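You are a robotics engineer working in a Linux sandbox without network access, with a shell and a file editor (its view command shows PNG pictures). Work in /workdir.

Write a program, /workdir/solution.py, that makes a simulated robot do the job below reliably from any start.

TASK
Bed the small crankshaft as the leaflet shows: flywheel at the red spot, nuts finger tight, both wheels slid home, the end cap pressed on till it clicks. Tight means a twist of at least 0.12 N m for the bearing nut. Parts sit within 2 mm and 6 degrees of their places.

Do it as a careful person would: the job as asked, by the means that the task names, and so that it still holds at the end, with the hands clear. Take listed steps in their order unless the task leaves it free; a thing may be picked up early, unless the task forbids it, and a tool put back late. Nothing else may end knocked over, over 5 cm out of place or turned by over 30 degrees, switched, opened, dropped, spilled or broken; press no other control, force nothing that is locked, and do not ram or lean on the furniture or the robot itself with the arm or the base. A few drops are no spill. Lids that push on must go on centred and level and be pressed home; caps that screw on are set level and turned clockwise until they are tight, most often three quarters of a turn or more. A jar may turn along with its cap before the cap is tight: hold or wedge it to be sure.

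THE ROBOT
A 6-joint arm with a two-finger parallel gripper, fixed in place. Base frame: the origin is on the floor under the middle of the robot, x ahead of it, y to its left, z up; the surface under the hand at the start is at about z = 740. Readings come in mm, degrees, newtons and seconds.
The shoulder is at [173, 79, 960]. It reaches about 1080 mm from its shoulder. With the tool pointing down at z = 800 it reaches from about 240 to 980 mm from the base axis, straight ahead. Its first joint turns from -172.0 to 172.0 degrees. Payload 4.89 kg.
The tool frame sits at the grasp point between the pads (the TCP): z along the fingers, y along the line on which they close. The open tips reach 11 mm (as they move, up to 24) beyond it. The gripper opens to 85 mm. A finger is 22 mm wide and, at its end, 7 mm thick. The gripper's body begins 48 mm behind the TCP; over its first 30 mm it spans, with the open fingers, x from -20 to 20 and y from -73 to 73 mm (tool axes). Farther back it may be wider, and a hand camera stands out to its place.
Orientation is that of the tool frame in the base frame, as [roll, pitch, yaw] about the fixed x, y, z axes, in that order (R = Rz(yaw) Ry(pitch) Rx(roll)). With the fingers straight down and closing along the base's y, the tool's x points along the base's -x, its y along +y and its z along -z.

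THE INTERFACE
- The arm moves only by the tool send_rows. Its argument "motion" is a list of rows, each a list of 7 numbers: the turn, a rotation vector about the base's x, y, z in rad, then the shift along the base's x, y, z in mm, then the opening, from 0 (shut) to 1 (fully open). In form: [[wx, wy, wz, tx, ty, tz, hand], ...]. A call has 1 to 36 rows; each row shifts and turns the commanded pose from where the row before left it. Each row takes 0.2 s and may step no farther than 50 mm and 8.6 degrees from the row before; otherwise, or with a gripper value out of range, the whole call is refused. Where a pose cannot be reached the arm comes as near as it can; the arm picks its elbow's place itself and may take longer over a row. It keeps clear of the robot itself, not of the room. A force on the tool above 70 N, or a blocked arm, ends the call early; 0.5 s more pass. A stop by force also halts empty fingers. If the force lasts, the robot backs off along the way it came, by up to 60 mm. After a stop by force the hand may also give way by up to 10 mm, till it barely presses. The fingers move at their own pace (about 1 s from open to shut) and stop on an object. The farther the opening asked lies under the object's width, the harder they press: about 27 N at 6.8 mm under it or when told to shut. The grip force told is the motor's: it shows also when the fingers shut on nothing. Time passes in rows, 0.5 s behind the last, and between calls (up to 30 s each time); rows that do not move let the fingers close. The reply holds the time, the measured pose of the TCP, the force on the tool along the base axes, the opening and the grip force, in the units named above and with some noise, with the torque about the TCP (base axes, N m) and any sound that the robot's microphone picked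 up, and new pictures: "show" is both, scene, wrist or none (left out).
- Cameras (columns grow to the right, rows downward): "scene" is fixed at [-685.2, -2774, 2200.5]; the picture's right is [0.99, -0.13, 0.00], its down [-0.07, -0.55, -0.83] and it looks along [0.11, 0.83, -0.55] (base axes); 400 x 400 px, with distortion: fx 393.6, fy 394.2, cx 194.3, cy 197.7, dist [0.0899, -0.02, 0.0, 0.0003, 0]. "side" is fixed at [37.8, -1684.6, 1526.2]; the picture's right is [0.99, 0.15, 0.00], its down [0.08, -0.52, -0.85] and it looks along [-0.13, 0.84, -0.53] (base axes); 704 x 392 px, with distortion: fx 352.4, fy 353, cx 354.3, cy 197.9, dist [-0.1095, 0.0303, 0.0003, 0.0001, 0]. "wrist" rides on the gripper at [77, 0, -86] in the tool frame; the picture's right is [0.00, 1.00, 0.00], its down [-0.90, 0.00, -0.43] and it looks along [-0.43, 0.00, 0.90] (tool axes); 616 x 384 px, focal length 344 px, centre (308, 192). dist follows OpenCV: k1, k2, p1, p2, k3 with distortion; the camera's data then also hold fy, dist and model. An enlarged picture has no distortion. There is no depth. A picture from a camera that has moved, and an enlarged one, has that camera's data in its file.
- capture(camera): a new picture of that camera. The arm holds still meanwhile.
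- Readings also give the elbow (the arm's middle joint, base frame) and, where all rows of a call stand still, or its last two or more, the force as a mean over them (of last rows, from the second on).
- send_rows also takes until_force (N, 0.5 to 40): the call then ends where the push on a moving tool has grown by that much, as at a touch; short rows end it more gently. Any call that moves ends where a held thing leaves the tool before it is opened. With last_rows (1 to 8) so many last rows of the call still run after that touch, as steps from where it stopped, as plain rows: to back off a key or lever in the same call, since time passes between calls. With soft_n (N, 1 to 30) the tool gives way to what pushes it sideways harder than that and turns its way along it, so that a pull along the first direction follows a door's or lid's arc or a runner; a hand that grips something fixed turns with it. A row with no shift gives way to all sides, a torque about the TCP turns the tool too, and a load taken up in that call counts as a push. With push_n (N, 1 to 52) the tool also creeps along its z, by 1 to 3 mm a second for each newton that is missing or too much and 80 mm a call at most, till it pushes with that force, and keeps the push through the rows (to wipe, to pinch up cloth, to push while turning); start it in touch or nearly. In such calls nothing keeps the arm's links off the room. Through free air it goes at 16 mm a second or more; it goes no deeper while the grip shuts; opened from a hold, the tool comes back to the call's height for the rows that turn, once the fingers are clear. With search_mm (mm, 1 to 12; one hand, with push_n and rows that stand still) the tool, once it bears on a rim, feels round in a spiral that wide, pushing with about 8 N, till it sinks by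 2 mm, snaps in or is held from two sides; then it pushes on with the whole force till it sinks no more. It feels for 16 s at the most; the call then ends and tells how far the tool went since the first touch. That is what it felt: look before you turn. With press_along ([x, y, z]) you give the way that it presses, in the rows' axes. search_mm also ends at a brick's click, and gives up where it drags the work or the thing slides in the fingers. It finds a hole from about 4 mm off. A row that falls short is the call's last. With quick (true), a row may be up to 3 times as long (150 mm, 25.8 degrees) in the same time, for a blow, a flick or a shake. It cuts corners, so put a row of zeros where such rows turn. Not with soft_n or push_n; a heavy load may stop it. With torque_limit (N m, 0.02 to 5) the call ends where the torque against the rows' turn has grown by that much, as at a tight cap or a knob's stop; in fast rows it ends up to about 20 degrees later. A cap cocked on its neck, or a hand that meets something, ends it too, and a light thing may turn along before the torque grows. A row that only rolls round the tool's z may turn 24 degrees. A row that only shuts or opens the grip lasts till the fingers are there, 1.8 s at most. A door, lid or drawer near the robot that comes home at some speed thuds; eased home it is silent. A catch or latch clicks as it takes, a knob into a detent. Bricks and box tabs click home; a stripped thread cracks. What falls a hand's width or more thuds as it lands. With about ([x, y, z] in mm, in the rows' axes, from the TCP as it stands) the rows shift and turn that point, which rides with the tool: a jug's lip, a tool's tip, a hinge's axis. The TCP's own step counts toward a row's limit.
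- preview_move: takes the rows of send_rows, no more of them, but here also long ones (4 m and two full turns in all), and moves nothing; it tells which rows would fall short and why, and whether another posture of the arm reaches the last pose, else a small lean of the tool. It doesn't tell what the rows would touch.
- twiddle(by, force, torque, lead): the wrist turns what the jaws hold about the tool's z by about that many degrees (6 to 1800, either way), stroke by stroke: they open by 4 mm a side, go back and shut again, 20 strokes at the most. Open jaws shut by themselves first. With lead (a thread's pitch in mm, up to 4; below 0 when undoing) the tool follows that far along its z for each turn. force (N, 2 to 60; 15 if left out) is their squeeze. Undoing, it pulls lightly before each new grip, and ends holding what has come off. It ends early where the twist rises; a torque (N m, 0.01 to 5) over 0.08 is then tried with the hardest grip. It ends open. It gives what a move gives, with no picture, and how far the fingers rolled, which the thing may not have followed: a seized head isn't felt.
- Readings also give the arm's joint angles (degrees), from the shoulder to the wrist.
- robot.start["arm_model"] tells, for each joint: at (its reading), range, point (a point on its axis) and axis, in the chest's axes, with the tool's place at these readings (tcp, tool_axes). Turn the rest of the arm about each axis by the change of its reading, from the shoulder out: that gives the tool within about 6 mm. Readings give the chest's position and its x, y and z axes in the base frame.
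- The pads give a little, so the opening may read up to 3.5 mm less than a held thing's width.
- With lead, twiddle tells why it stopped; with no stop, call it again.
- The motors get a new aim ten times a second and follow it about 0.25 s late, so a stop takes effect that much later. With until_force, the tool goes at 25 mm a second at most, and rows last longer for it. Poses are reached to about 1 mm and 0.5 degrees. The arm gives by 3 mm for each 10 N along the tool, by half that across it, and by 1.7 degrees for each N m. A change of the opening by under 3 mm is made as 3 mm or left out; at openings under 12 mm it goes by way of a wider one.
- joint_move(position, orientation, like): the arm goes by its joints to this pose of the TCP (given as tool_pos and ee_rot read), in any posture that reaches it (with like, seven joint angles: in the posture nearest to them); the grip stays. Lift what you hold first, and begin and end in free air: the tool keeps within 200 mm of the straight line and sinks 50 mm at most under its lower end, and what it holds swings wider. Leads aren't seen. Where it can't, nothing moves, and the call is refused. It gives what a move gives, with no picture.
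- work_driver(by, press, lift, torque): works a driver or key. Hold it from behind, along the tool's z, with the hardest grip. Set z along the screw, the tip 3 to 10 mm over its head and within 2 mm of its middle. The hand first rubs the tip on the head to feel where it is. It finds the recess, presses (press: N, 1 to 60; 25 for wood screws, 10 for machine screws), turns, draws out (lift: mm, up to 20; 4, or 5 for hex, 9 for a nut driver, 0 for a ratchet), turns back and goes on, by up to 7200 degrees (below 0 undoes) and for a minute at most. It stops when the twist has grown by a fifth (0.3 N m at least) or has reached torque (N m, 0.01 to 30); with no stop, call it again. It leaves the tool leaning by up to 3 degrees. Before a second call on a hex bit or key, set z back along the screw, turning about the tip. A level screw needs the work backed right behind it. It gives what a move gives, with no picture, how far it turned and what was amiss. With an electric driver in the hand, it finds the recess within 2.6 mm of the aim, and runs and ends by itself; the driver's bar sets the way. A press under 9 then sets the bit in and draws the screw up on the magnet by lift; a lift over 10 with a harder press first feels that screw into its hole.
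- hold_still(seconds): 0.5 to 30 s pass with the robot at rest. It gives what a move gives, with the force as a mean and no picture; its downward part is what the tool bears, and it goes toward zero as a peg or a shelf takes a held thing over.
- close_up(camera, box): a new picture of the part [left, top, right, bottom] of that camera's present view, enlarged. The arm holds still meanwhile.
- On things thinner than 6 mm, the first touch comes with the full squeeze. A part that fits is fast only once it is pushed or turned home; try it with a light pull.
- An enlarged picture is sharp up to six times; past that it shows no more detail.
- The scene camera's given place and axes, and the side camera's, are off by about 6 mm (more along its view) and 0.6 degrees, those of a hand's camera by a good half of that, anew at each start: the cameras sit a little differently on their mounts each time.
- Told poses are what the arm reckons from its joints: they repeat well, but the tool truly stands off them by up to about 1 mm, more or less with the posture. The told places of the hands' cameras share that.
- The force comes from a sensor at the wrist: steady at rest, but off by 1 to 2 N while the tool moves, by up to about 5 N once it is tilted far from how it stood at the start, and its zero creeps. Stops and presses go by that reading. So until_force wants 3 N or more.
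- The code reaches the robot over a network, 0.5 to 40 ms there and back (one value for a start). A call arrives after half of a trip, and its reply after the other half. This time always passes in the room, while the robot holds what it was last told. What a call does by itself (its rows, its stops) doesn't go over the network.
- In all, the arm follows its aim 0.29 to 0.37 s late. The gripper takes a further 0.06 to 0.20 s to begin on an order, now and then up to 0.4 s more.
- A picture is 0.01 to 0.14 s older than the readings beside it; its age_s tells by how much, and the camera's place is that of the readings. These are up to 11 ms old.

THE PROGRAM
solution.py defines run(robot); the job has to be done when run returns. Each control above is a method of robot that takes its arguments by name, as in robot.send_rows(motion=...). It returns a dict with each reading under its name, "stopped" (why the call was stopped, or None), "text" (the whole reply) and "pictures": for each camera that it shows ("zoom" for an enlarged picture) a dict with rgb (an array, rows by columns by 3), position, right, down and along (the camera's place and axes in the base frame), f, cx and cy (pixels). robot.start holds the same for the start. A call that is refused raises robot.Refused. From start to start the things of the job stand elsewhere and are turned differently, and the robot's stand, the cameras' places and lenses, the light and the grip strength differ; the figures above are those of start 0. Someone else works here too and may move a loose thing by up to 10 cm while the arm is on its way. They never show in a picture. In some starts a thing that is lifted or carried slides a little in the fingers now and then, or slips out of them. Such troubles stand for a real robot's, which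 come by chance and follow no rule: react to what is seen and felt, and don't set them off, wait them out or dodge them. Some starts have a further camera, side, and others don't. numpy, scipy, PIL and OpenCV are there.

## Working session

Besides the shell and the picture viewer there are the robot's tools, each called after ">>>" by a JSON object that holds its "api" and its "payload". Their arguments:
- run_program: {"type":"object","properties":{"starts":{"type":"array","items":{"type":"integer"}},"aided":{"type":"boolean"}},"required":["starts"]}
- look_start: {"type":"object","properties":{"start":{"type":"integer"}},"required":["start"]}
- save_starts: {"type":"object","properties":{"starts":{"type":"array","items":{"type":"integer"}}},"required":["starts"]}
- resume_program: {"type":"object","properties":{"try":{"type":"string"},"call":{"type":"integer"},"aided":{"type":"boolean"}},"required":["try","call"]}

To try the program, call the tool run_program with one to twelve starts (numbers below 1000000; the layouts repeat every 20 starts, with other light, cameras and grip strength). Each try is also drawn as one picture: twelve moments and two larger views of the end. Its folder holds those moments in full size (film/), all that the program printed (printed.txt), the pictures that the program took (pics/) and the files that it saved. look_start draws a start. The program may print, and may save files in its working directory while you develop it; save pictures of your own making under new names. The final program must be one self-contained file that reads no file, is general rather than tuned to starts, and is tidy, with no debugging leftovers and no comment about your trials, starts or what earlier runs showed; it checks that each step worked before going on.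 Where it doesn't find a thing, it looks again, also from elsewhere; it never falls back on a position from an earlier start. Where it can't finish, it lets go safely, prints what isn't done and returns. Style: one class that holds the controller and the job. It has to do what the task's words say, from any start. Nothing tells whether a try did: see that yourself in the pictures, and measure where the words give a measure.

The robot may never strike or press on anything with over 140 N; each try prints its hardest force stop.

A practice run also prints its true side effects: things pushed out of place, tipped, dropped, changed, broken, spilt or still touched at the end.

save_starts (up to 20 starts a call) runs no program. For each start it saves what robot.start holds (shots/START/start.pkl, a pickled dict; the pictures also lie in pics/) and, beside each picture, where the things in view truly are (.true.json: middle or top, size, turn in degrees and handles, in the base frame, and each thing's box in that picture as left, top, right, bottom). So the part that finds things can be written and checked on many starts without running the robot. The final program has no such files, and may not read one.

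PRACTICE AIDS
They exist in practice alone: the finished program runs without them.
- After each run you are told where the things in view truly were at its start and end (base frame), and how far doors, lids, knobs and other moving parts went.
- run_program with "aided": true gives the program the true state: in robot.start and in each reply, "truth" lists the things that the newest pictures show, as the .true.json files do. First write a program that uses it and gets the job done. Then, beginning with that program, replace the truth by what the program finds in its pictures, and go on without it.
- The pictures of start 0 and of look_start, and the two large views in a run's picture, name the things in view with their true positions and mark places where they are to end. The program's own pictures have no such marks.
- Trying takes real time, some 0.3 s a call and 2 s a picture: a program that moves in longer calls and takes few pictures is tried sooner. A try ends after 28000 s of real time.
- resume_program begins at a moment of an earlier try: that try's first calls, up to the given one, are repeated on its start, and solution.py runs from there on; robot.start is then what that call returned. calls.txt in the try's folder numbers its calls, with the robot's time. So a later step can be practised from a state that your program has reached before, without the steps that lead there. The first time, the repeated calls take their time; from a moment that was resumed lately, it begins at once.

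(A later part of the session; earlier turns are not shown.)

View /workdir/dev/a.png

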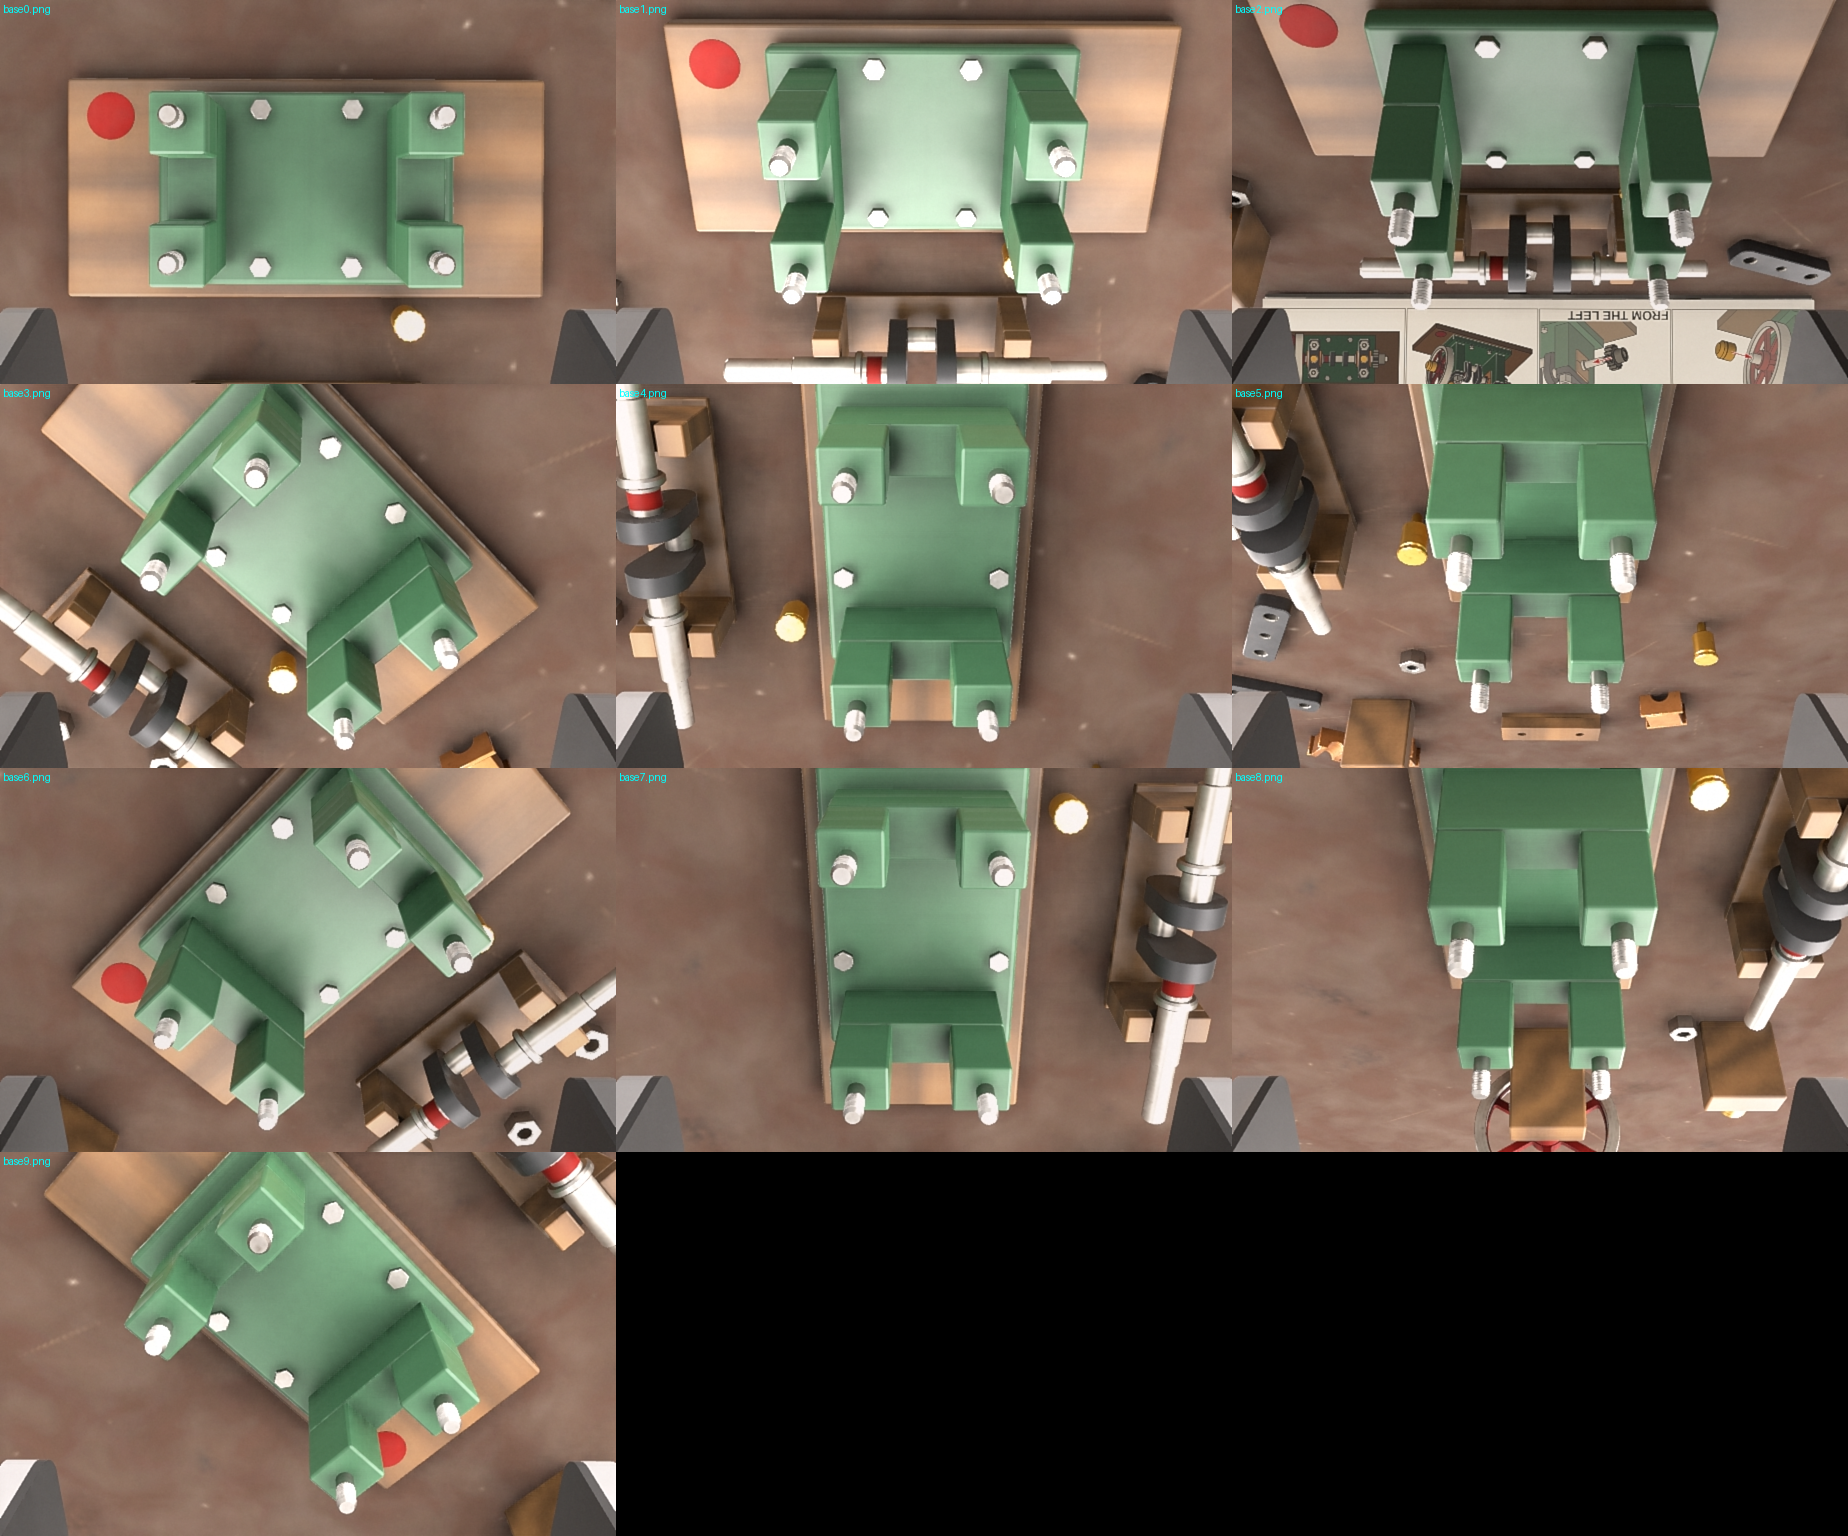

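View /workdir/dev/b.png

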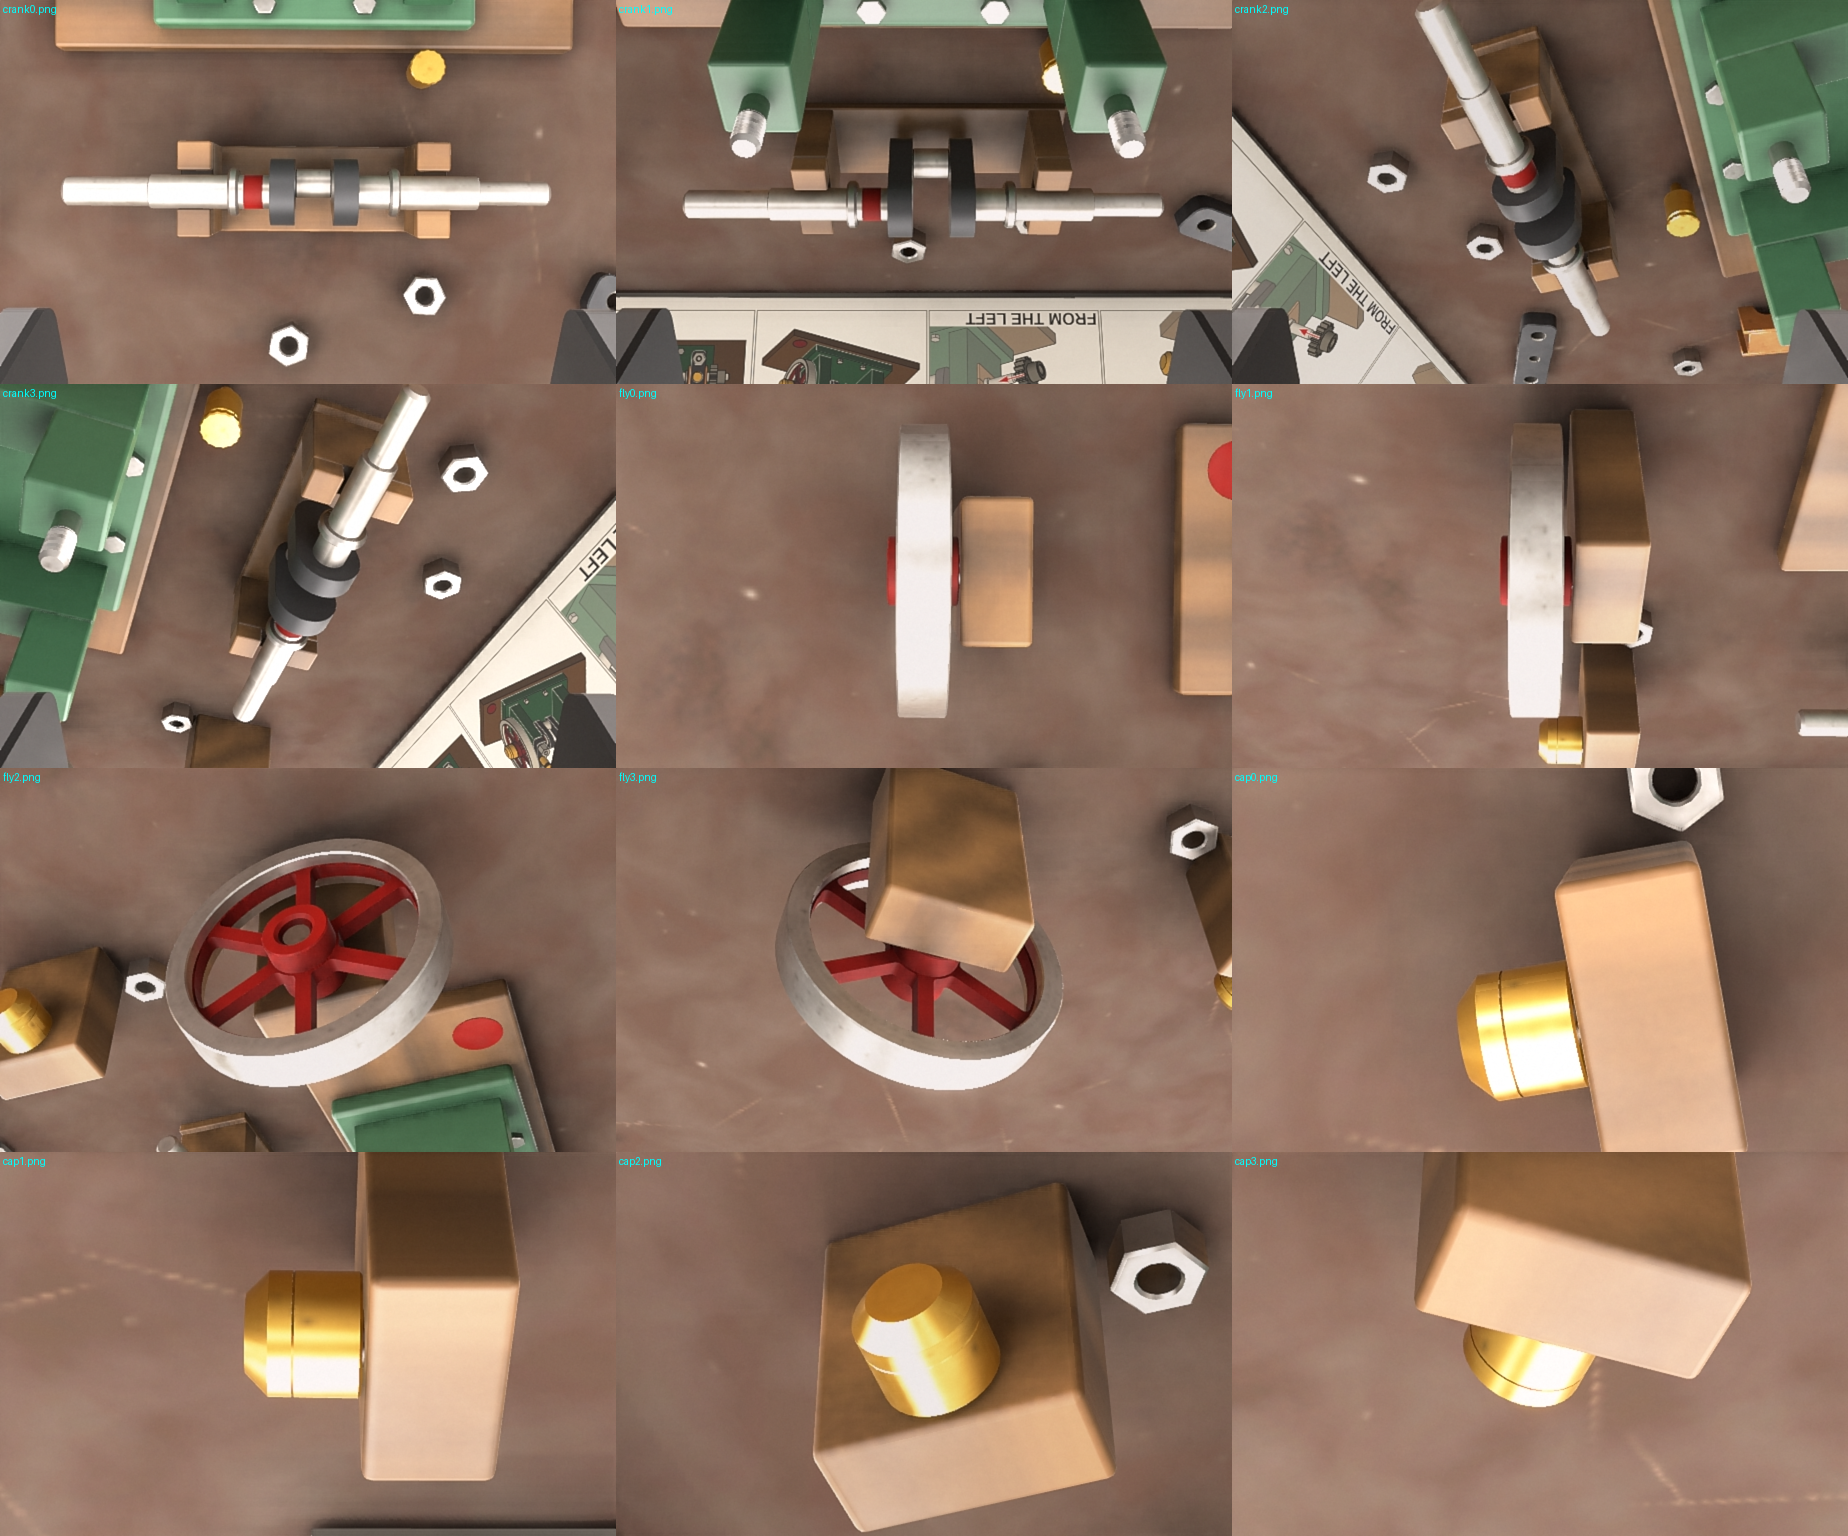

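View /workdir/dev/c.png

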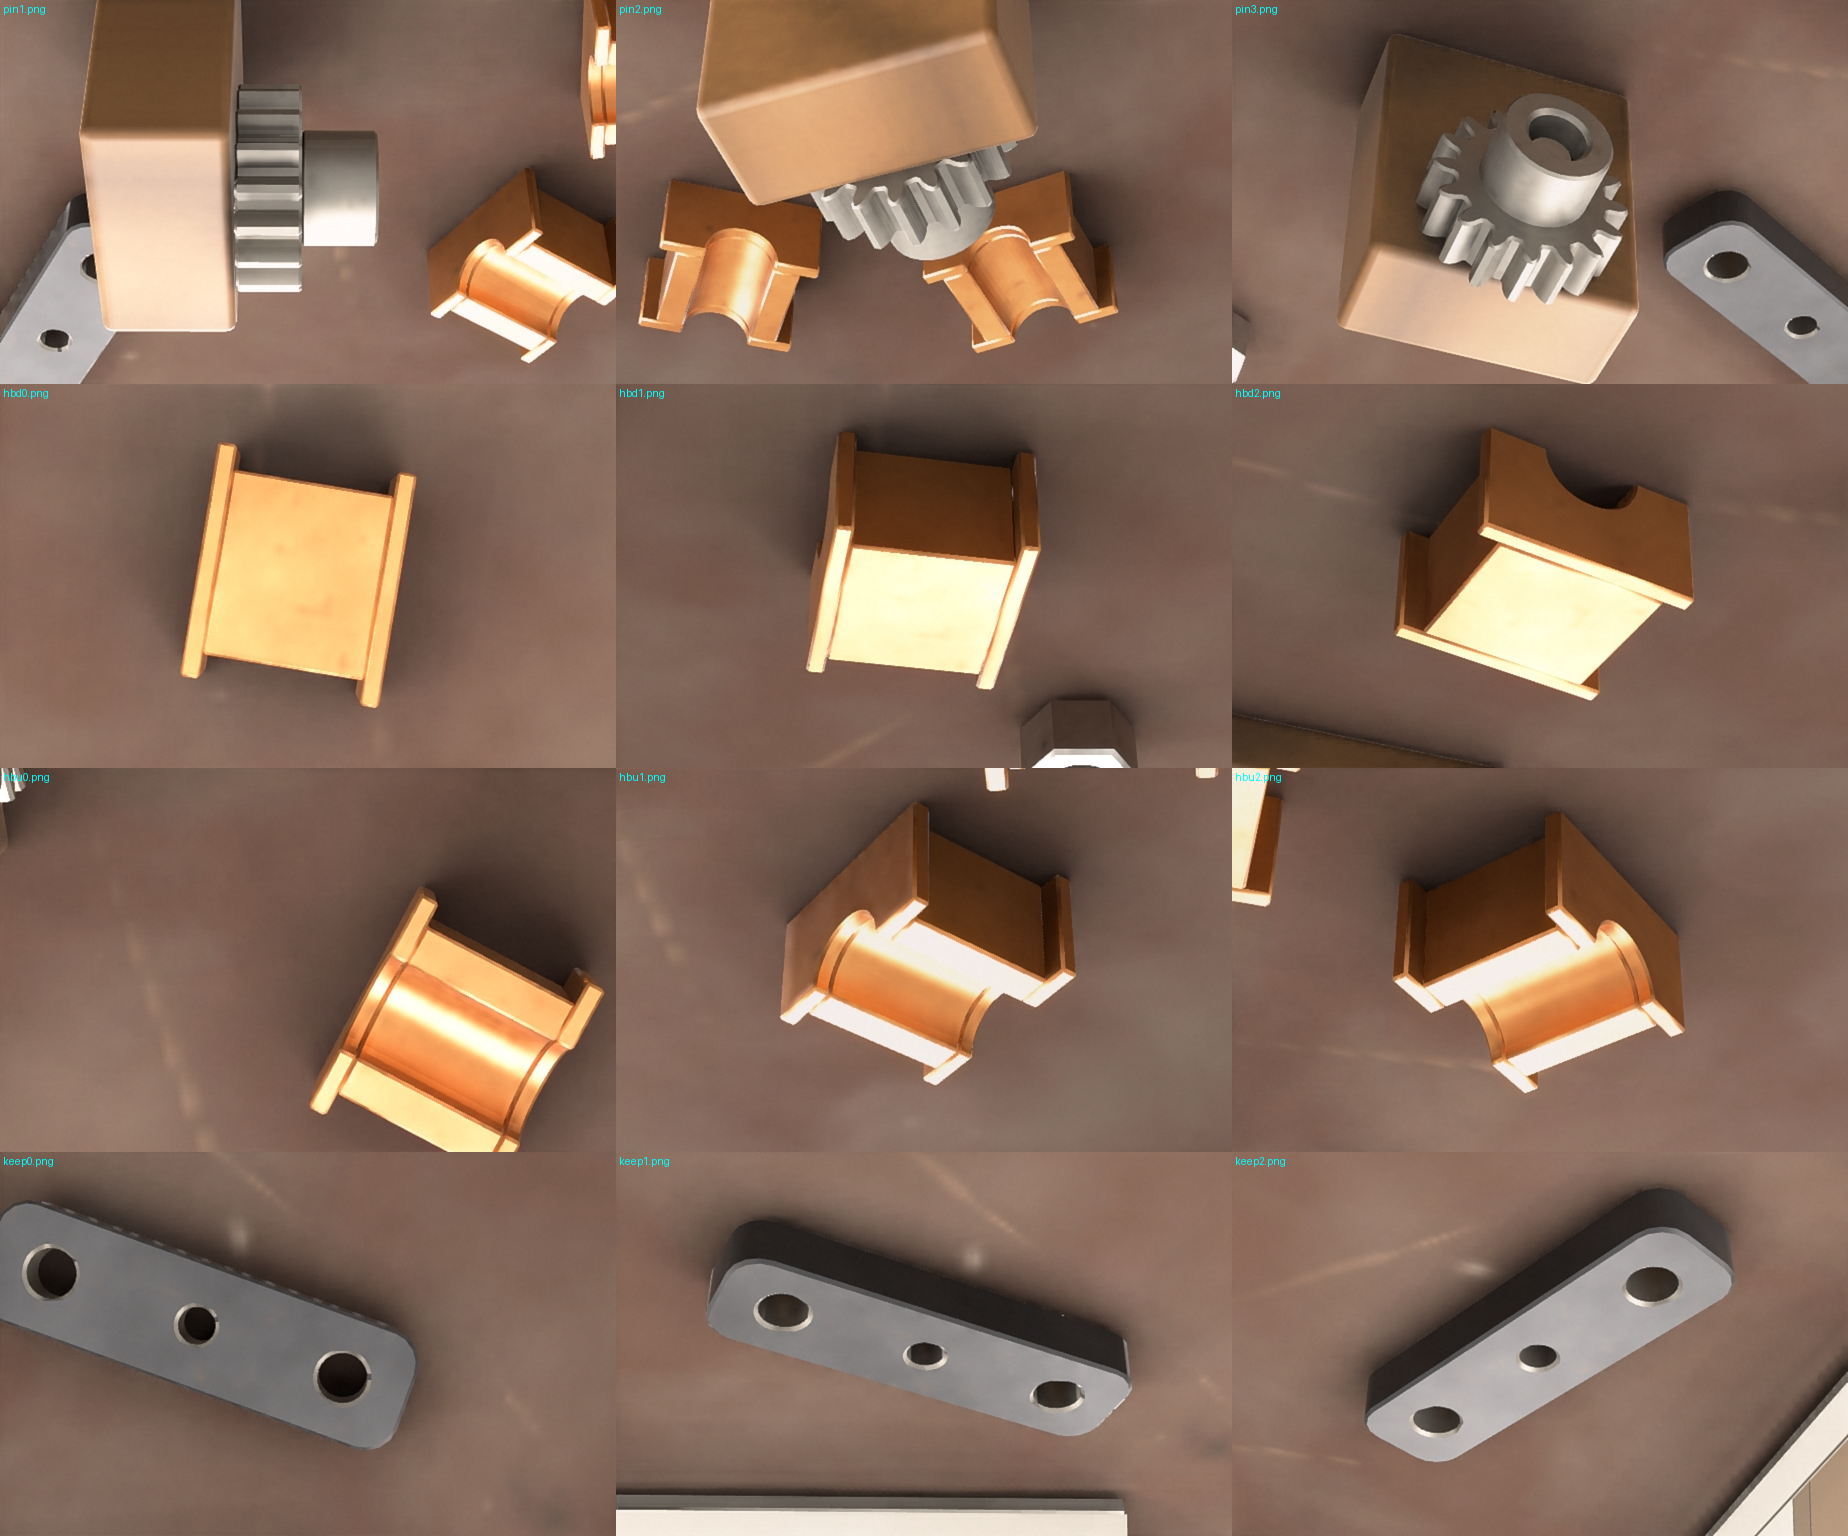

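View /workdir/dev/d.png

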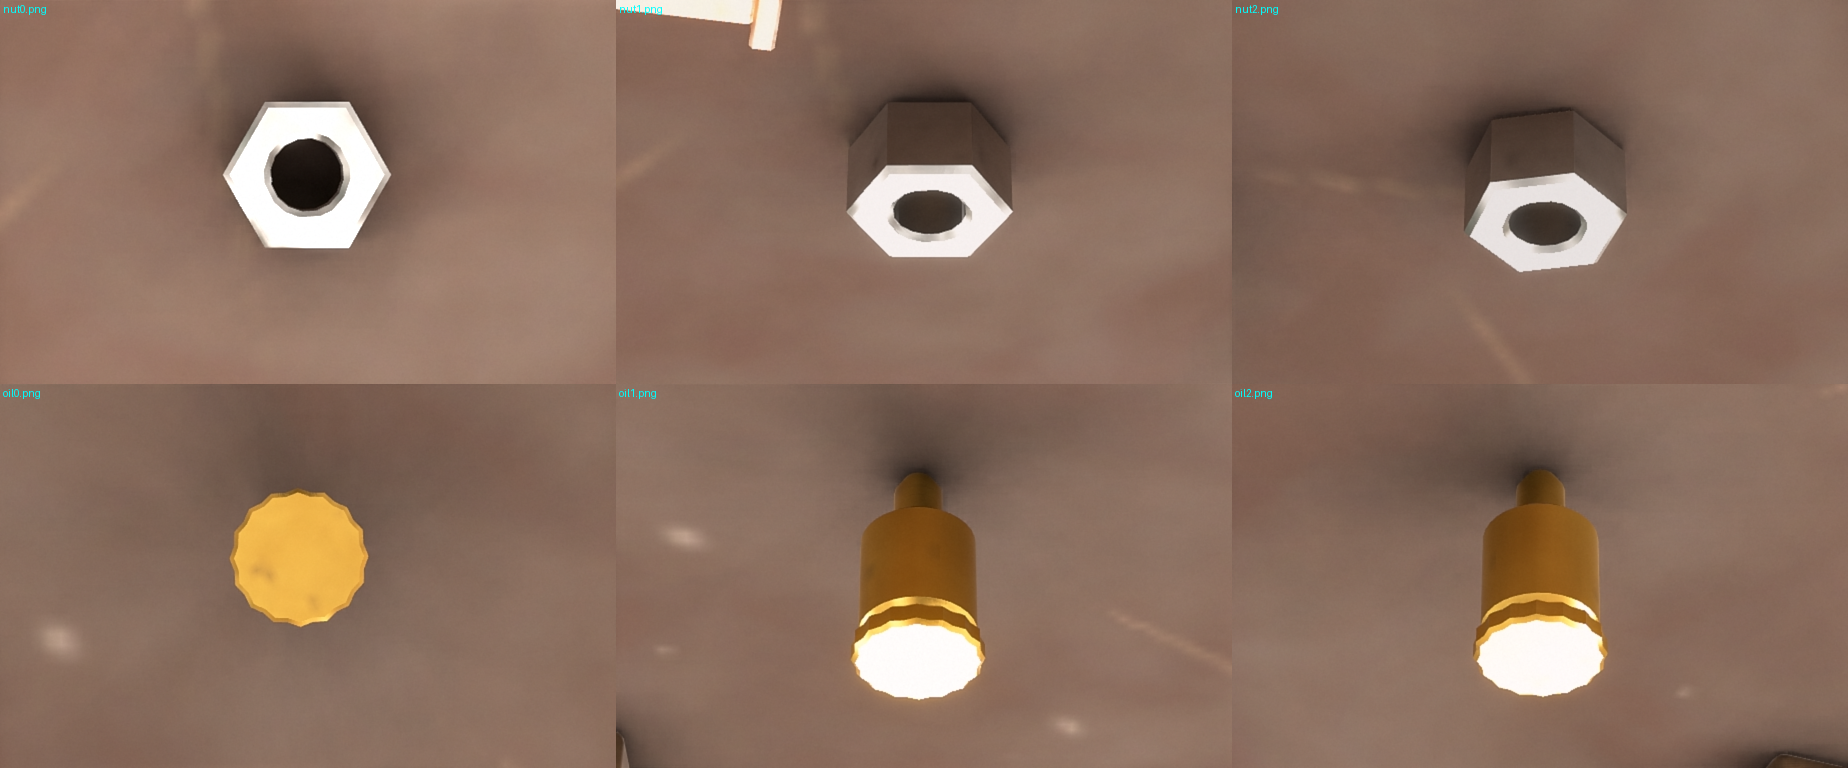

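```bash
cd /workdir; cat > dev/fit.py <<'E'
import numpy as np, pickle, cv2
from scipy.spatial.transform import Rotation as Rot
from scipy.optimize import least_squares
def load(f):
    r=pickle.load(open(f,'rb')); p=list(r['pictures'].values())[0]
    return View(p)
class View:
    def __init__(s,p):
        s.rgb=p['rgb']; s.p0=np.array(p['position'],float)
        s.R0=Rot.from_matrix(np.array([p['right'],p['down'],p['along']]).T).as_matrix()
        s.f,s.c=p['f'],np.array([p['cx'],p['cy']]); s.set(np.zeros(6))
        s.img=cv2.GaussianBlur(s.rgb.astype(np.float32),(0,0),0.7)
    def set(s,d):
        s.p=s.p0+s.R0@d[:3]; s.R=s.R0@Rot.from_rotvec(np.radians(d[3:6])).as_matrix(); s.k=1+(d[6] if len(d)>6 else 0)
    def proj(s,P):
        q=(np.asarray(P,float)-s.p)@s.R
        return s.k*s.f*q[...,:2]/q[...,2:]+s.c
    def ray(s,uv):
        uv=np.asarray(uv,float); d=np.concatenate([(uv-s.c)/s.f/s.k,np.ones(uv.shape[:-1]+(1,))],-1)@s.R.T
        return d
    def plane(s,uv,val,ax=2):
        d=s.ray(uv); return s.p+d*((val-s.p[ax])/d[...,ax:ax+1])
def tri(views,uvs):
    A=np.zeros((3,3));b=np.zeros(3)
    for v,uv in zip(views,uvs):
        d=v.ray(uv); d/=np.linalg.norm(d); M=np.eye(3)-np.outer(d,d); A+=M; b+=M@v.p
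    return np.linalg.solve(A,b)
def ortho(v,origin,e1,e2,w,h,res=10):
    a,b=np.meshgrid(np.arange(-w/2,w/2,1/res),np.arange(-h/2,h/2,1/res))
    P=np.array(origin)+a[...,None]*np.array(e1)+b[...,None]*np.array(e2)
    uv=v.proj(P).astype(np.float32)
    return cv2.remap(v.rgb,uv[...,0],uv[...,1],cv2.INTER_CUBIC)
E
cat > dev/t1.py <<'E'
import sys; sys.path.insert(0,'dev')
from fit import *
V=[load(f'runs/005_start1/base{i}.pkl') for i in range(10)]
print(tri(V[:3],[(261,109),(874-616,70),(1487-1232,47)]))
print(tri(V[:3],[(352,109),(971-616,70),(1595-1232,47)]))
print(tri(V[:3],[(260,268),(878-616,217),(1496-1232,160)]))
print(tri(V[:3],[(111,116),(714-616,64),(1308-1232,26)]))
print(tri(V[:3],[(167,116),(779-616,166),(1401-1232,237)]))
print(tri(V[:3],[(150,93),(759-616,121),(1371-1232,181)]))
print(tri(V[1:3],[(696-616,231),(1316-1232,155)]))
# bolt centroids
obs=[]
B=np.array([[x,y,764.] for x in(621,699) for y in(-162,-118)])
B=np.array([[660+a*38,-140+b*22,766.] for a in(-1,1) for b in(-1,1)])
for i,v in enumerate(V):
    im=v.img; m=(im[...,0]-im[...,1]>-12)&(im.min(2)>150)
    n,lab,st,cen=cv2.connectedComponentsWithStats(m.astype(np.uint8))
    for j,P in enumerate(B):
        uv=v.proj(P); d=np.linalg.norm(cen-uv,axis=1); k=d.argmin()
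        if d[k]<10: print(i,j,uv.round(1),cen[k].round(1),st[k,4])
E
python3 dev/t1.py
```

```text
[ 620.21105414 -162.08250076  764.44965984]
[ 620.27532286 -117.80450986  764.4906463 ]
[ 697.21262979 -162.70997745  763.63710658]
[ 621.730753   -239.183633    749.67842579]
[ 632.0097219  -190.37200822  847.93192802]
[ 621.24823676 -200.5500851   831.00233675]
[ 713.95109326 -261.40376675  747.47277186]
0 0 [261.3 113.1] [260.2 108.9] 287
0 1 [352.3 112.9] [351.9 108.7] 284
0 2 [261.6 270. ] [259.7 267.2] 315
0 3 [352.4 269.9] [351.2 267.5] 313
1 0 [257.8  73.5] [257.4  70.4] 408
1 1 [354.5  73.3] [355.   70.6] 391
1 2 [262.9 220.9] [260.9 218. ] 288
1 3 [350.4 220.7] [350.2 218.2] 284
2 0 [255.2  53.6] [257.9  50.7] 428
2 1 [362.1  53.4] [360.7  50.8] 403
2 2 [265.1 164.6] [261.2 162. ] 207
2 3 [352.6 164.4] [352.1 161.9] 184
3 0 [328.8  66.4] [329.7  64. ] 384
3 1 [394.3 131.3] [394.8 129.5] 304
3 2 [216.5 175.8] [215.7 173.3] 303
3 3 [281.9 232.2] [281.6 230.5] 274
4 0 [387.7 110.5] [384.5 104.1] 531
4 1 [383.3 195.8] [382.5 194.9] 261
4 2 [224.2 110.9] [226.6 103.5] 550
4 3 [228.9 196.2] [226.9 194.5] 283
6 0 [217.8 130.4] [216.  125.5] 276
6 1 [282.9  65.3] [282.1  60.5] 376
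6 2 [330.6 230.4] [328.8 227.4] 281
6 3 [395.6 173.9] [395.  170.6] 305
7 0 [230.4 197.4] [227.2 193.3] 236
7 2 [384.7 197.6] [382.8 194.5] 280
9 0 [286.9 229.2] [283.4 227.3] 258
9 1 [222. 173.] [218.3 170.3] 294
9 2 [399.3 129.3] [397.8 126.3] 300
9 3 [334.4  64.5] [332.5  60.9] 348
```

```bash
cd /workdir; cat >> dev/fit.py <<'E'

def seg(a,b,n=8,m=0.12):
    a=np.array(a,float);b=np.array(b,float); t=np.linspace(m,1-m,n)[:,None]
    return np.hstack([a+(b-a)*t,np.tile((b-a)/np.linalg.norm(b-a),(n,1))])
def poly(pts,n=8,closed=True,m=.12):
    k=len(pts); return np.vstack([seg(pts[i],pts[(i+1)%k],n,m) for i in range(k if closed else k-1)])
def circ(c,r,ax=2,n=24,a0=0,a1=360):
    a=np.radians(np.linspace(a0,a1,n,endpoint=False)+(a1-a0)/n/2); i,j={2:(0,1),1:(0,2),0:(1,2)}[ax]
    P=np.zeros((n,6)); P[:,:3]=c; P[:,i]+=r*np.cos(a); P[:,j]+=r*np.sin(a); P[:,3+i]=-np.sin(a); P[:,3+j]=np.cos(a); return P
def sil(a,b,r,eye,n=6):
    a=np.array(a,float);b=np.array(b,float);u=(b-a)/np.linalg.norm(b-a)
    e=eye-a; e=e-u*(e@u); D=np.linalg.norm(e); e/=D; s=np.cross(u,e); c=r/D
    return np.vstack([seg(a+o,b+o,n) for o in (r*(c*e+k*np.sqrt(1-c*c)*s) for k in(-1,1))])
def hidden(P,eye,boxes):
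    d=eye-P; d[np.abs(d)<1e-9]=1e-9; h=np.zeros(len(P),bool)
    for lo,hi in boxes:
        t1=(np.array(lo)-P)/d;t2=(np.array(hi)-P)/d
        tn=np.minimum(t1,t2).max(1);tf=np.maximum(t1,t2).min(1)
        h|=(tf>np.maximum(tn,0))&(tn<1)
    return h
def search(v,uv,nrm,rng):
    s=np.arange(-rng-1,rng+1.01,.5); t=np.stack([-nrm[:,1],nrm[:,0]],1)
    prof=0
    for k in(-1.5,0,1.5):
        g=(uv[:,None]+nrm[:,None]*s[None,:,None]+k*t[:,None]).astype(np.float32)
        prof=prof+cv2.remap(v.img,g[...,0],g[...,1],cv2.INTER_LINEAR,borderMode=cv2.BORDER_REPLICATE)/3
    G=np.linalg.norm(prof[:,2:]-prof[:,:-2],axis=2); s=s[1:-1]
    Gw=G*np.exp(-.5*(s/rng)**2)
    k=np.clip(Gw.argmax(1),1,len(s)-2); i=np.arange(len(uv))
    a,b,c=G[i,k-1],G[i,k],G[i,k+1]
    off=s[k]+.5*np.clip(.5*(a-c)/np.minimum(a-2*b+c,-1e-6),-1,1)
    return off,b*(b>=a)*(b>=c)
def gfit(views,model,par,free,rngs=(8,5,3,2,2),verbose=True,draw=None,thr=6):
    """model(par,eye)->(samples,boxes) in model frame; par has x,y,z,yaw,c0..c6"""
    par=dict(par)
    def pj(par,v,vis=False):
        v.set(np.array([par.get(f'c{i}',0) for i in range(7)]))
        R=Rot.from_euler('xyz',[par.get('roll',0),par.get('pitch',0),par['yaw']],degrees=True).as_matrix(); o=np.array([par['x'],par['y'],par['z']])
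        eye=(v.p-o)@R; S,bx=model(par,eye)
        P=S[:,:3]@R.T+o; uv=v.proj(P)
        if not vis: return uv
        t=v.proj(P+.1*S[:,3:]@R.T)-uv; L=np.linalg.norm(t,axis=1,keepdims=True); t/=L
        ok=~hidden(S[:,:3],eye,bx)&(uv>3).all(1)&(uv<[612,380]).all(1)&(L[:,0]>.3*np.median(L))
        return uv,np.stack([-t[:,1],t[:,0]],1),ok
    for rng in rngs:
        obs=[]
        for v in views:
            uv,n,ok=pj(par,v,True); off,g=search(v,uv,n,rng); ok&=g>thr
            obs.append((v,ok,n[ok],(uv+n*off[:,None])[ok]))
        def res(x):
            p=dict(par); p.update(zip(free,x))
            return np.concatenate([((pj(p,v)[ok]-m)*n).sum(1) for v,ok,n,m in obs])
        r=least_squares(res,[par.get(k,0) for k in free],loss='cauchy',f_scale=max(.5,rng/5),x_scale='jac',max_nfev=15)
        par.update(zip(free,r.x))
    if verbose: print('n',len(r.fun),'mad',np.median(np.abs(r.fun)).round(2),{k:round(float(par[k]),2 if k!='c6' else 4) for k in free})
    if draw:
        ims=[]
        for v in views:
            uv,n,ok=pj(par,v,True); im=cv2.resize(v.rgb,None,fx=1,fy=1).copy()
            for p in uv[ok]: cv2.circle(im,tuple((p*16).astype(int)),12,(0,0,255),-1,cv2.LINE_AA,4)
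            ims.append(im)
        while len(ims)%3: ims.append(ims[0]*0)
        cv2.imwrite(draw,np.vstack([np.hstack(ims[i:i+3]) for i in range(0,len(ims),3)])[...,::-1])
    return par
E
cat > dev/t2.py <<'E'
import sys; sys.path.insert(0,'dev')
from fit import *
V=[load(f'runs/005_start1/base{i}.pkl') for i in range(10)]
def model(p,eye):
    S=[];B=[]
    for sy in(-1,1):
        y0,y1=sy*(p['py']-p['pt']),sy*(p['py']+p['pt'])
        for sx in(-1,1):
            x0,x1=sx*p['si'],sx*p['so']
            S.append(poly([(x0,y0,p['pz']),(x1,y0,p['pz']),(x1,y1,p['pz']),(x0,y1,p['pz'])],6))
            S.append(sil((sx*p['sx'],sy*p['py'],p['pz']+8),(sx*p['sx'],sy*p['py'],p['sz']-2),p['sr'],eye,4))
            B.append((np.minimum([x0,y0,0],[x1,y1,p['pz']])+.6,np.maximum([x0,y0,0],[x1,y1,p['pz']])-.6))
            B.append(([sx*p['sx']-2.5,sy*p['py']-2.5,p['pz']],[sx*p['sx']+2.5,sy*p['py']+2.5,p['sz']]))
            c=np.array([sx*p['sx'],sy*p['py'],p['sz']]); a=np.degrees(np.arctan2(*(c-eye)[[1,0]]))
            S.append(circ(c,p['sr2'],2,6,a-60,a+60))
        B.append(([-36,min(y0,y1)+.6,0],[36,max(y0,y1)-.6,p['fz']-.6]))
        for y in (y0,y1): S.append(seg((-12,y,p['fz']),(12,y,p['fz']),5))
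    S.append(poly([(a*p['bw'],b*p['bl'],p['bz']) for a,b in((-1,-1),(1,-1),(1,1),(-1,1))],20,m=.03))
    S.append(circ((p['rx'],p['ry'],p['bz']),p['rr']))
    B.append(([-47,-74,0],[47,74,19]))
    return np.vstack(S),B
p=dict(x=660,y=-140,z=740,yaw=0,py=50,pt=11.3,si=14,so=38,pz=92,sx=28,sz=109,sr=4,sr2=3.5,fz=56,bw=55,bl=122,bz=10,rx=-38,ry=-100,rr=12)
cam=[f'c{i}' for i in range(6)]
p=gfit(V,model,p,['x','y','yaw','pz','bz']+cam,rngs=(8,6,4))
p=gfit(V,model,p,[k for k in p if k!='z'],rngs=(5,4,3,2,2))
p=gfit(V,model,p,[k for k in p if k!='z']+['c6'],rngs=(2,2),draw='dev/a.png')
pickle.dump(p,open('dev/p1.pkl','wb'))
for v in V: gfit([v],model,p,['x','y','z','yaw'],rngs=(2,2))
E
time python3 dev/t2.py
```

```text
n 1836 mad 0.77 {'x': 660.07, 'y': -139.41, 'yaw': -0.01, 'pz': 91.67, 'bz': 7.24, 'c0': -0.84, 'c1': 1.08, 'c2': -0.74, 'c3': 0.02, 'c4': 0.31, 'c5': -0.21}
n 1665 mad 0.29 {'x': 659.88, 'y': -139.4, 'yaw': -0.09, 'py': 54.46, 'pt': 11.72, 'si': 15.13, 'so': 41.06, 'pz': 93.45, 'sx': 29.48, 'sz': 113.97, 'sr': 4.43, 'sr2': 3.31, 'fz': 54.11, 'bw': 59.34, 'bl': 130.18, 'bz': 5.08, 'rx': -39.41, 'ry': -107.13, 'rr': 13.04, 'c0': -0.91, 'c1': -0.29, 'c2': -23.66, 'c3': -0.26, 'c4': 0.3, 'c5': -0.19}
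n 1681 mad 0.29 {'x': 659.88, 'y': -139.39, 'yaw': -0.08, 'py': 55.2, 'pt': 11.89, 'si': 15.33, 'so': 41.63, 'pz': 93.74, 'sx': 29.89, 'sz': 114.52, 'sr': 4.49, 'sr2': 3.37, 'fz': 53.9, 'bw': 60.05, 'bl': 131.73, 'bz': 4.29, 'rx': -39.87, 'ry': -108.42, 'rr': 13.2, 'c0': -0.96, 'c1': -0.43, 'c2': -30.07, 'c3': -0.29, 'c4': 0.3, 'c5': -0.2, 'c6': 0.0074}
n 213 mad 0.25 {'x': 659.83, 'y': -139.55, 'z': 740.28, 'yaw': -0.05}
n 201 mad 0.16 {'x': 659.95, 'y': -139.35, 'z': 740.01, 'yaw': -0.08}
n 186 mad 0.18 {'x': 660.06, 'y': -139.48, 'z': 739.76, 'yaw': -0.01}
n 159 mad 0.28 {'x': 659.99, 'y': -139.21, 'z': 739.74, 'yaw': -0.13}
n 170 mad 0.18 {'x': 659.9, 'y': -139.4, 'z': 740.11, 'yaw': -0.08}
n 152 mad 0.32 {'x': 659.69, 'y': -140.26, 'z': 740.68, 'yaw': -0.06}
n 177 mad 0.12 {'x': 660.12, 'y': -139.75, 'z': 739.22, 'yaw': -0.1}
n 167 mad 0.23 {'x': 659.77, 'y': -139.22, 'z': 740.23, 'yaw': -0.15}
n 138 mad 0.15 {'x': 659.96, 'y': -139.29, 'z': 740.02, 'yaw': -0.08}
n 179 mad 0.29 {'x': 660.19, 'y': -139.19, 'z': 740.61, 'yaw': -0.1}
real	0m12.111s
user	0m18.172s
sys	0m0.076s
```

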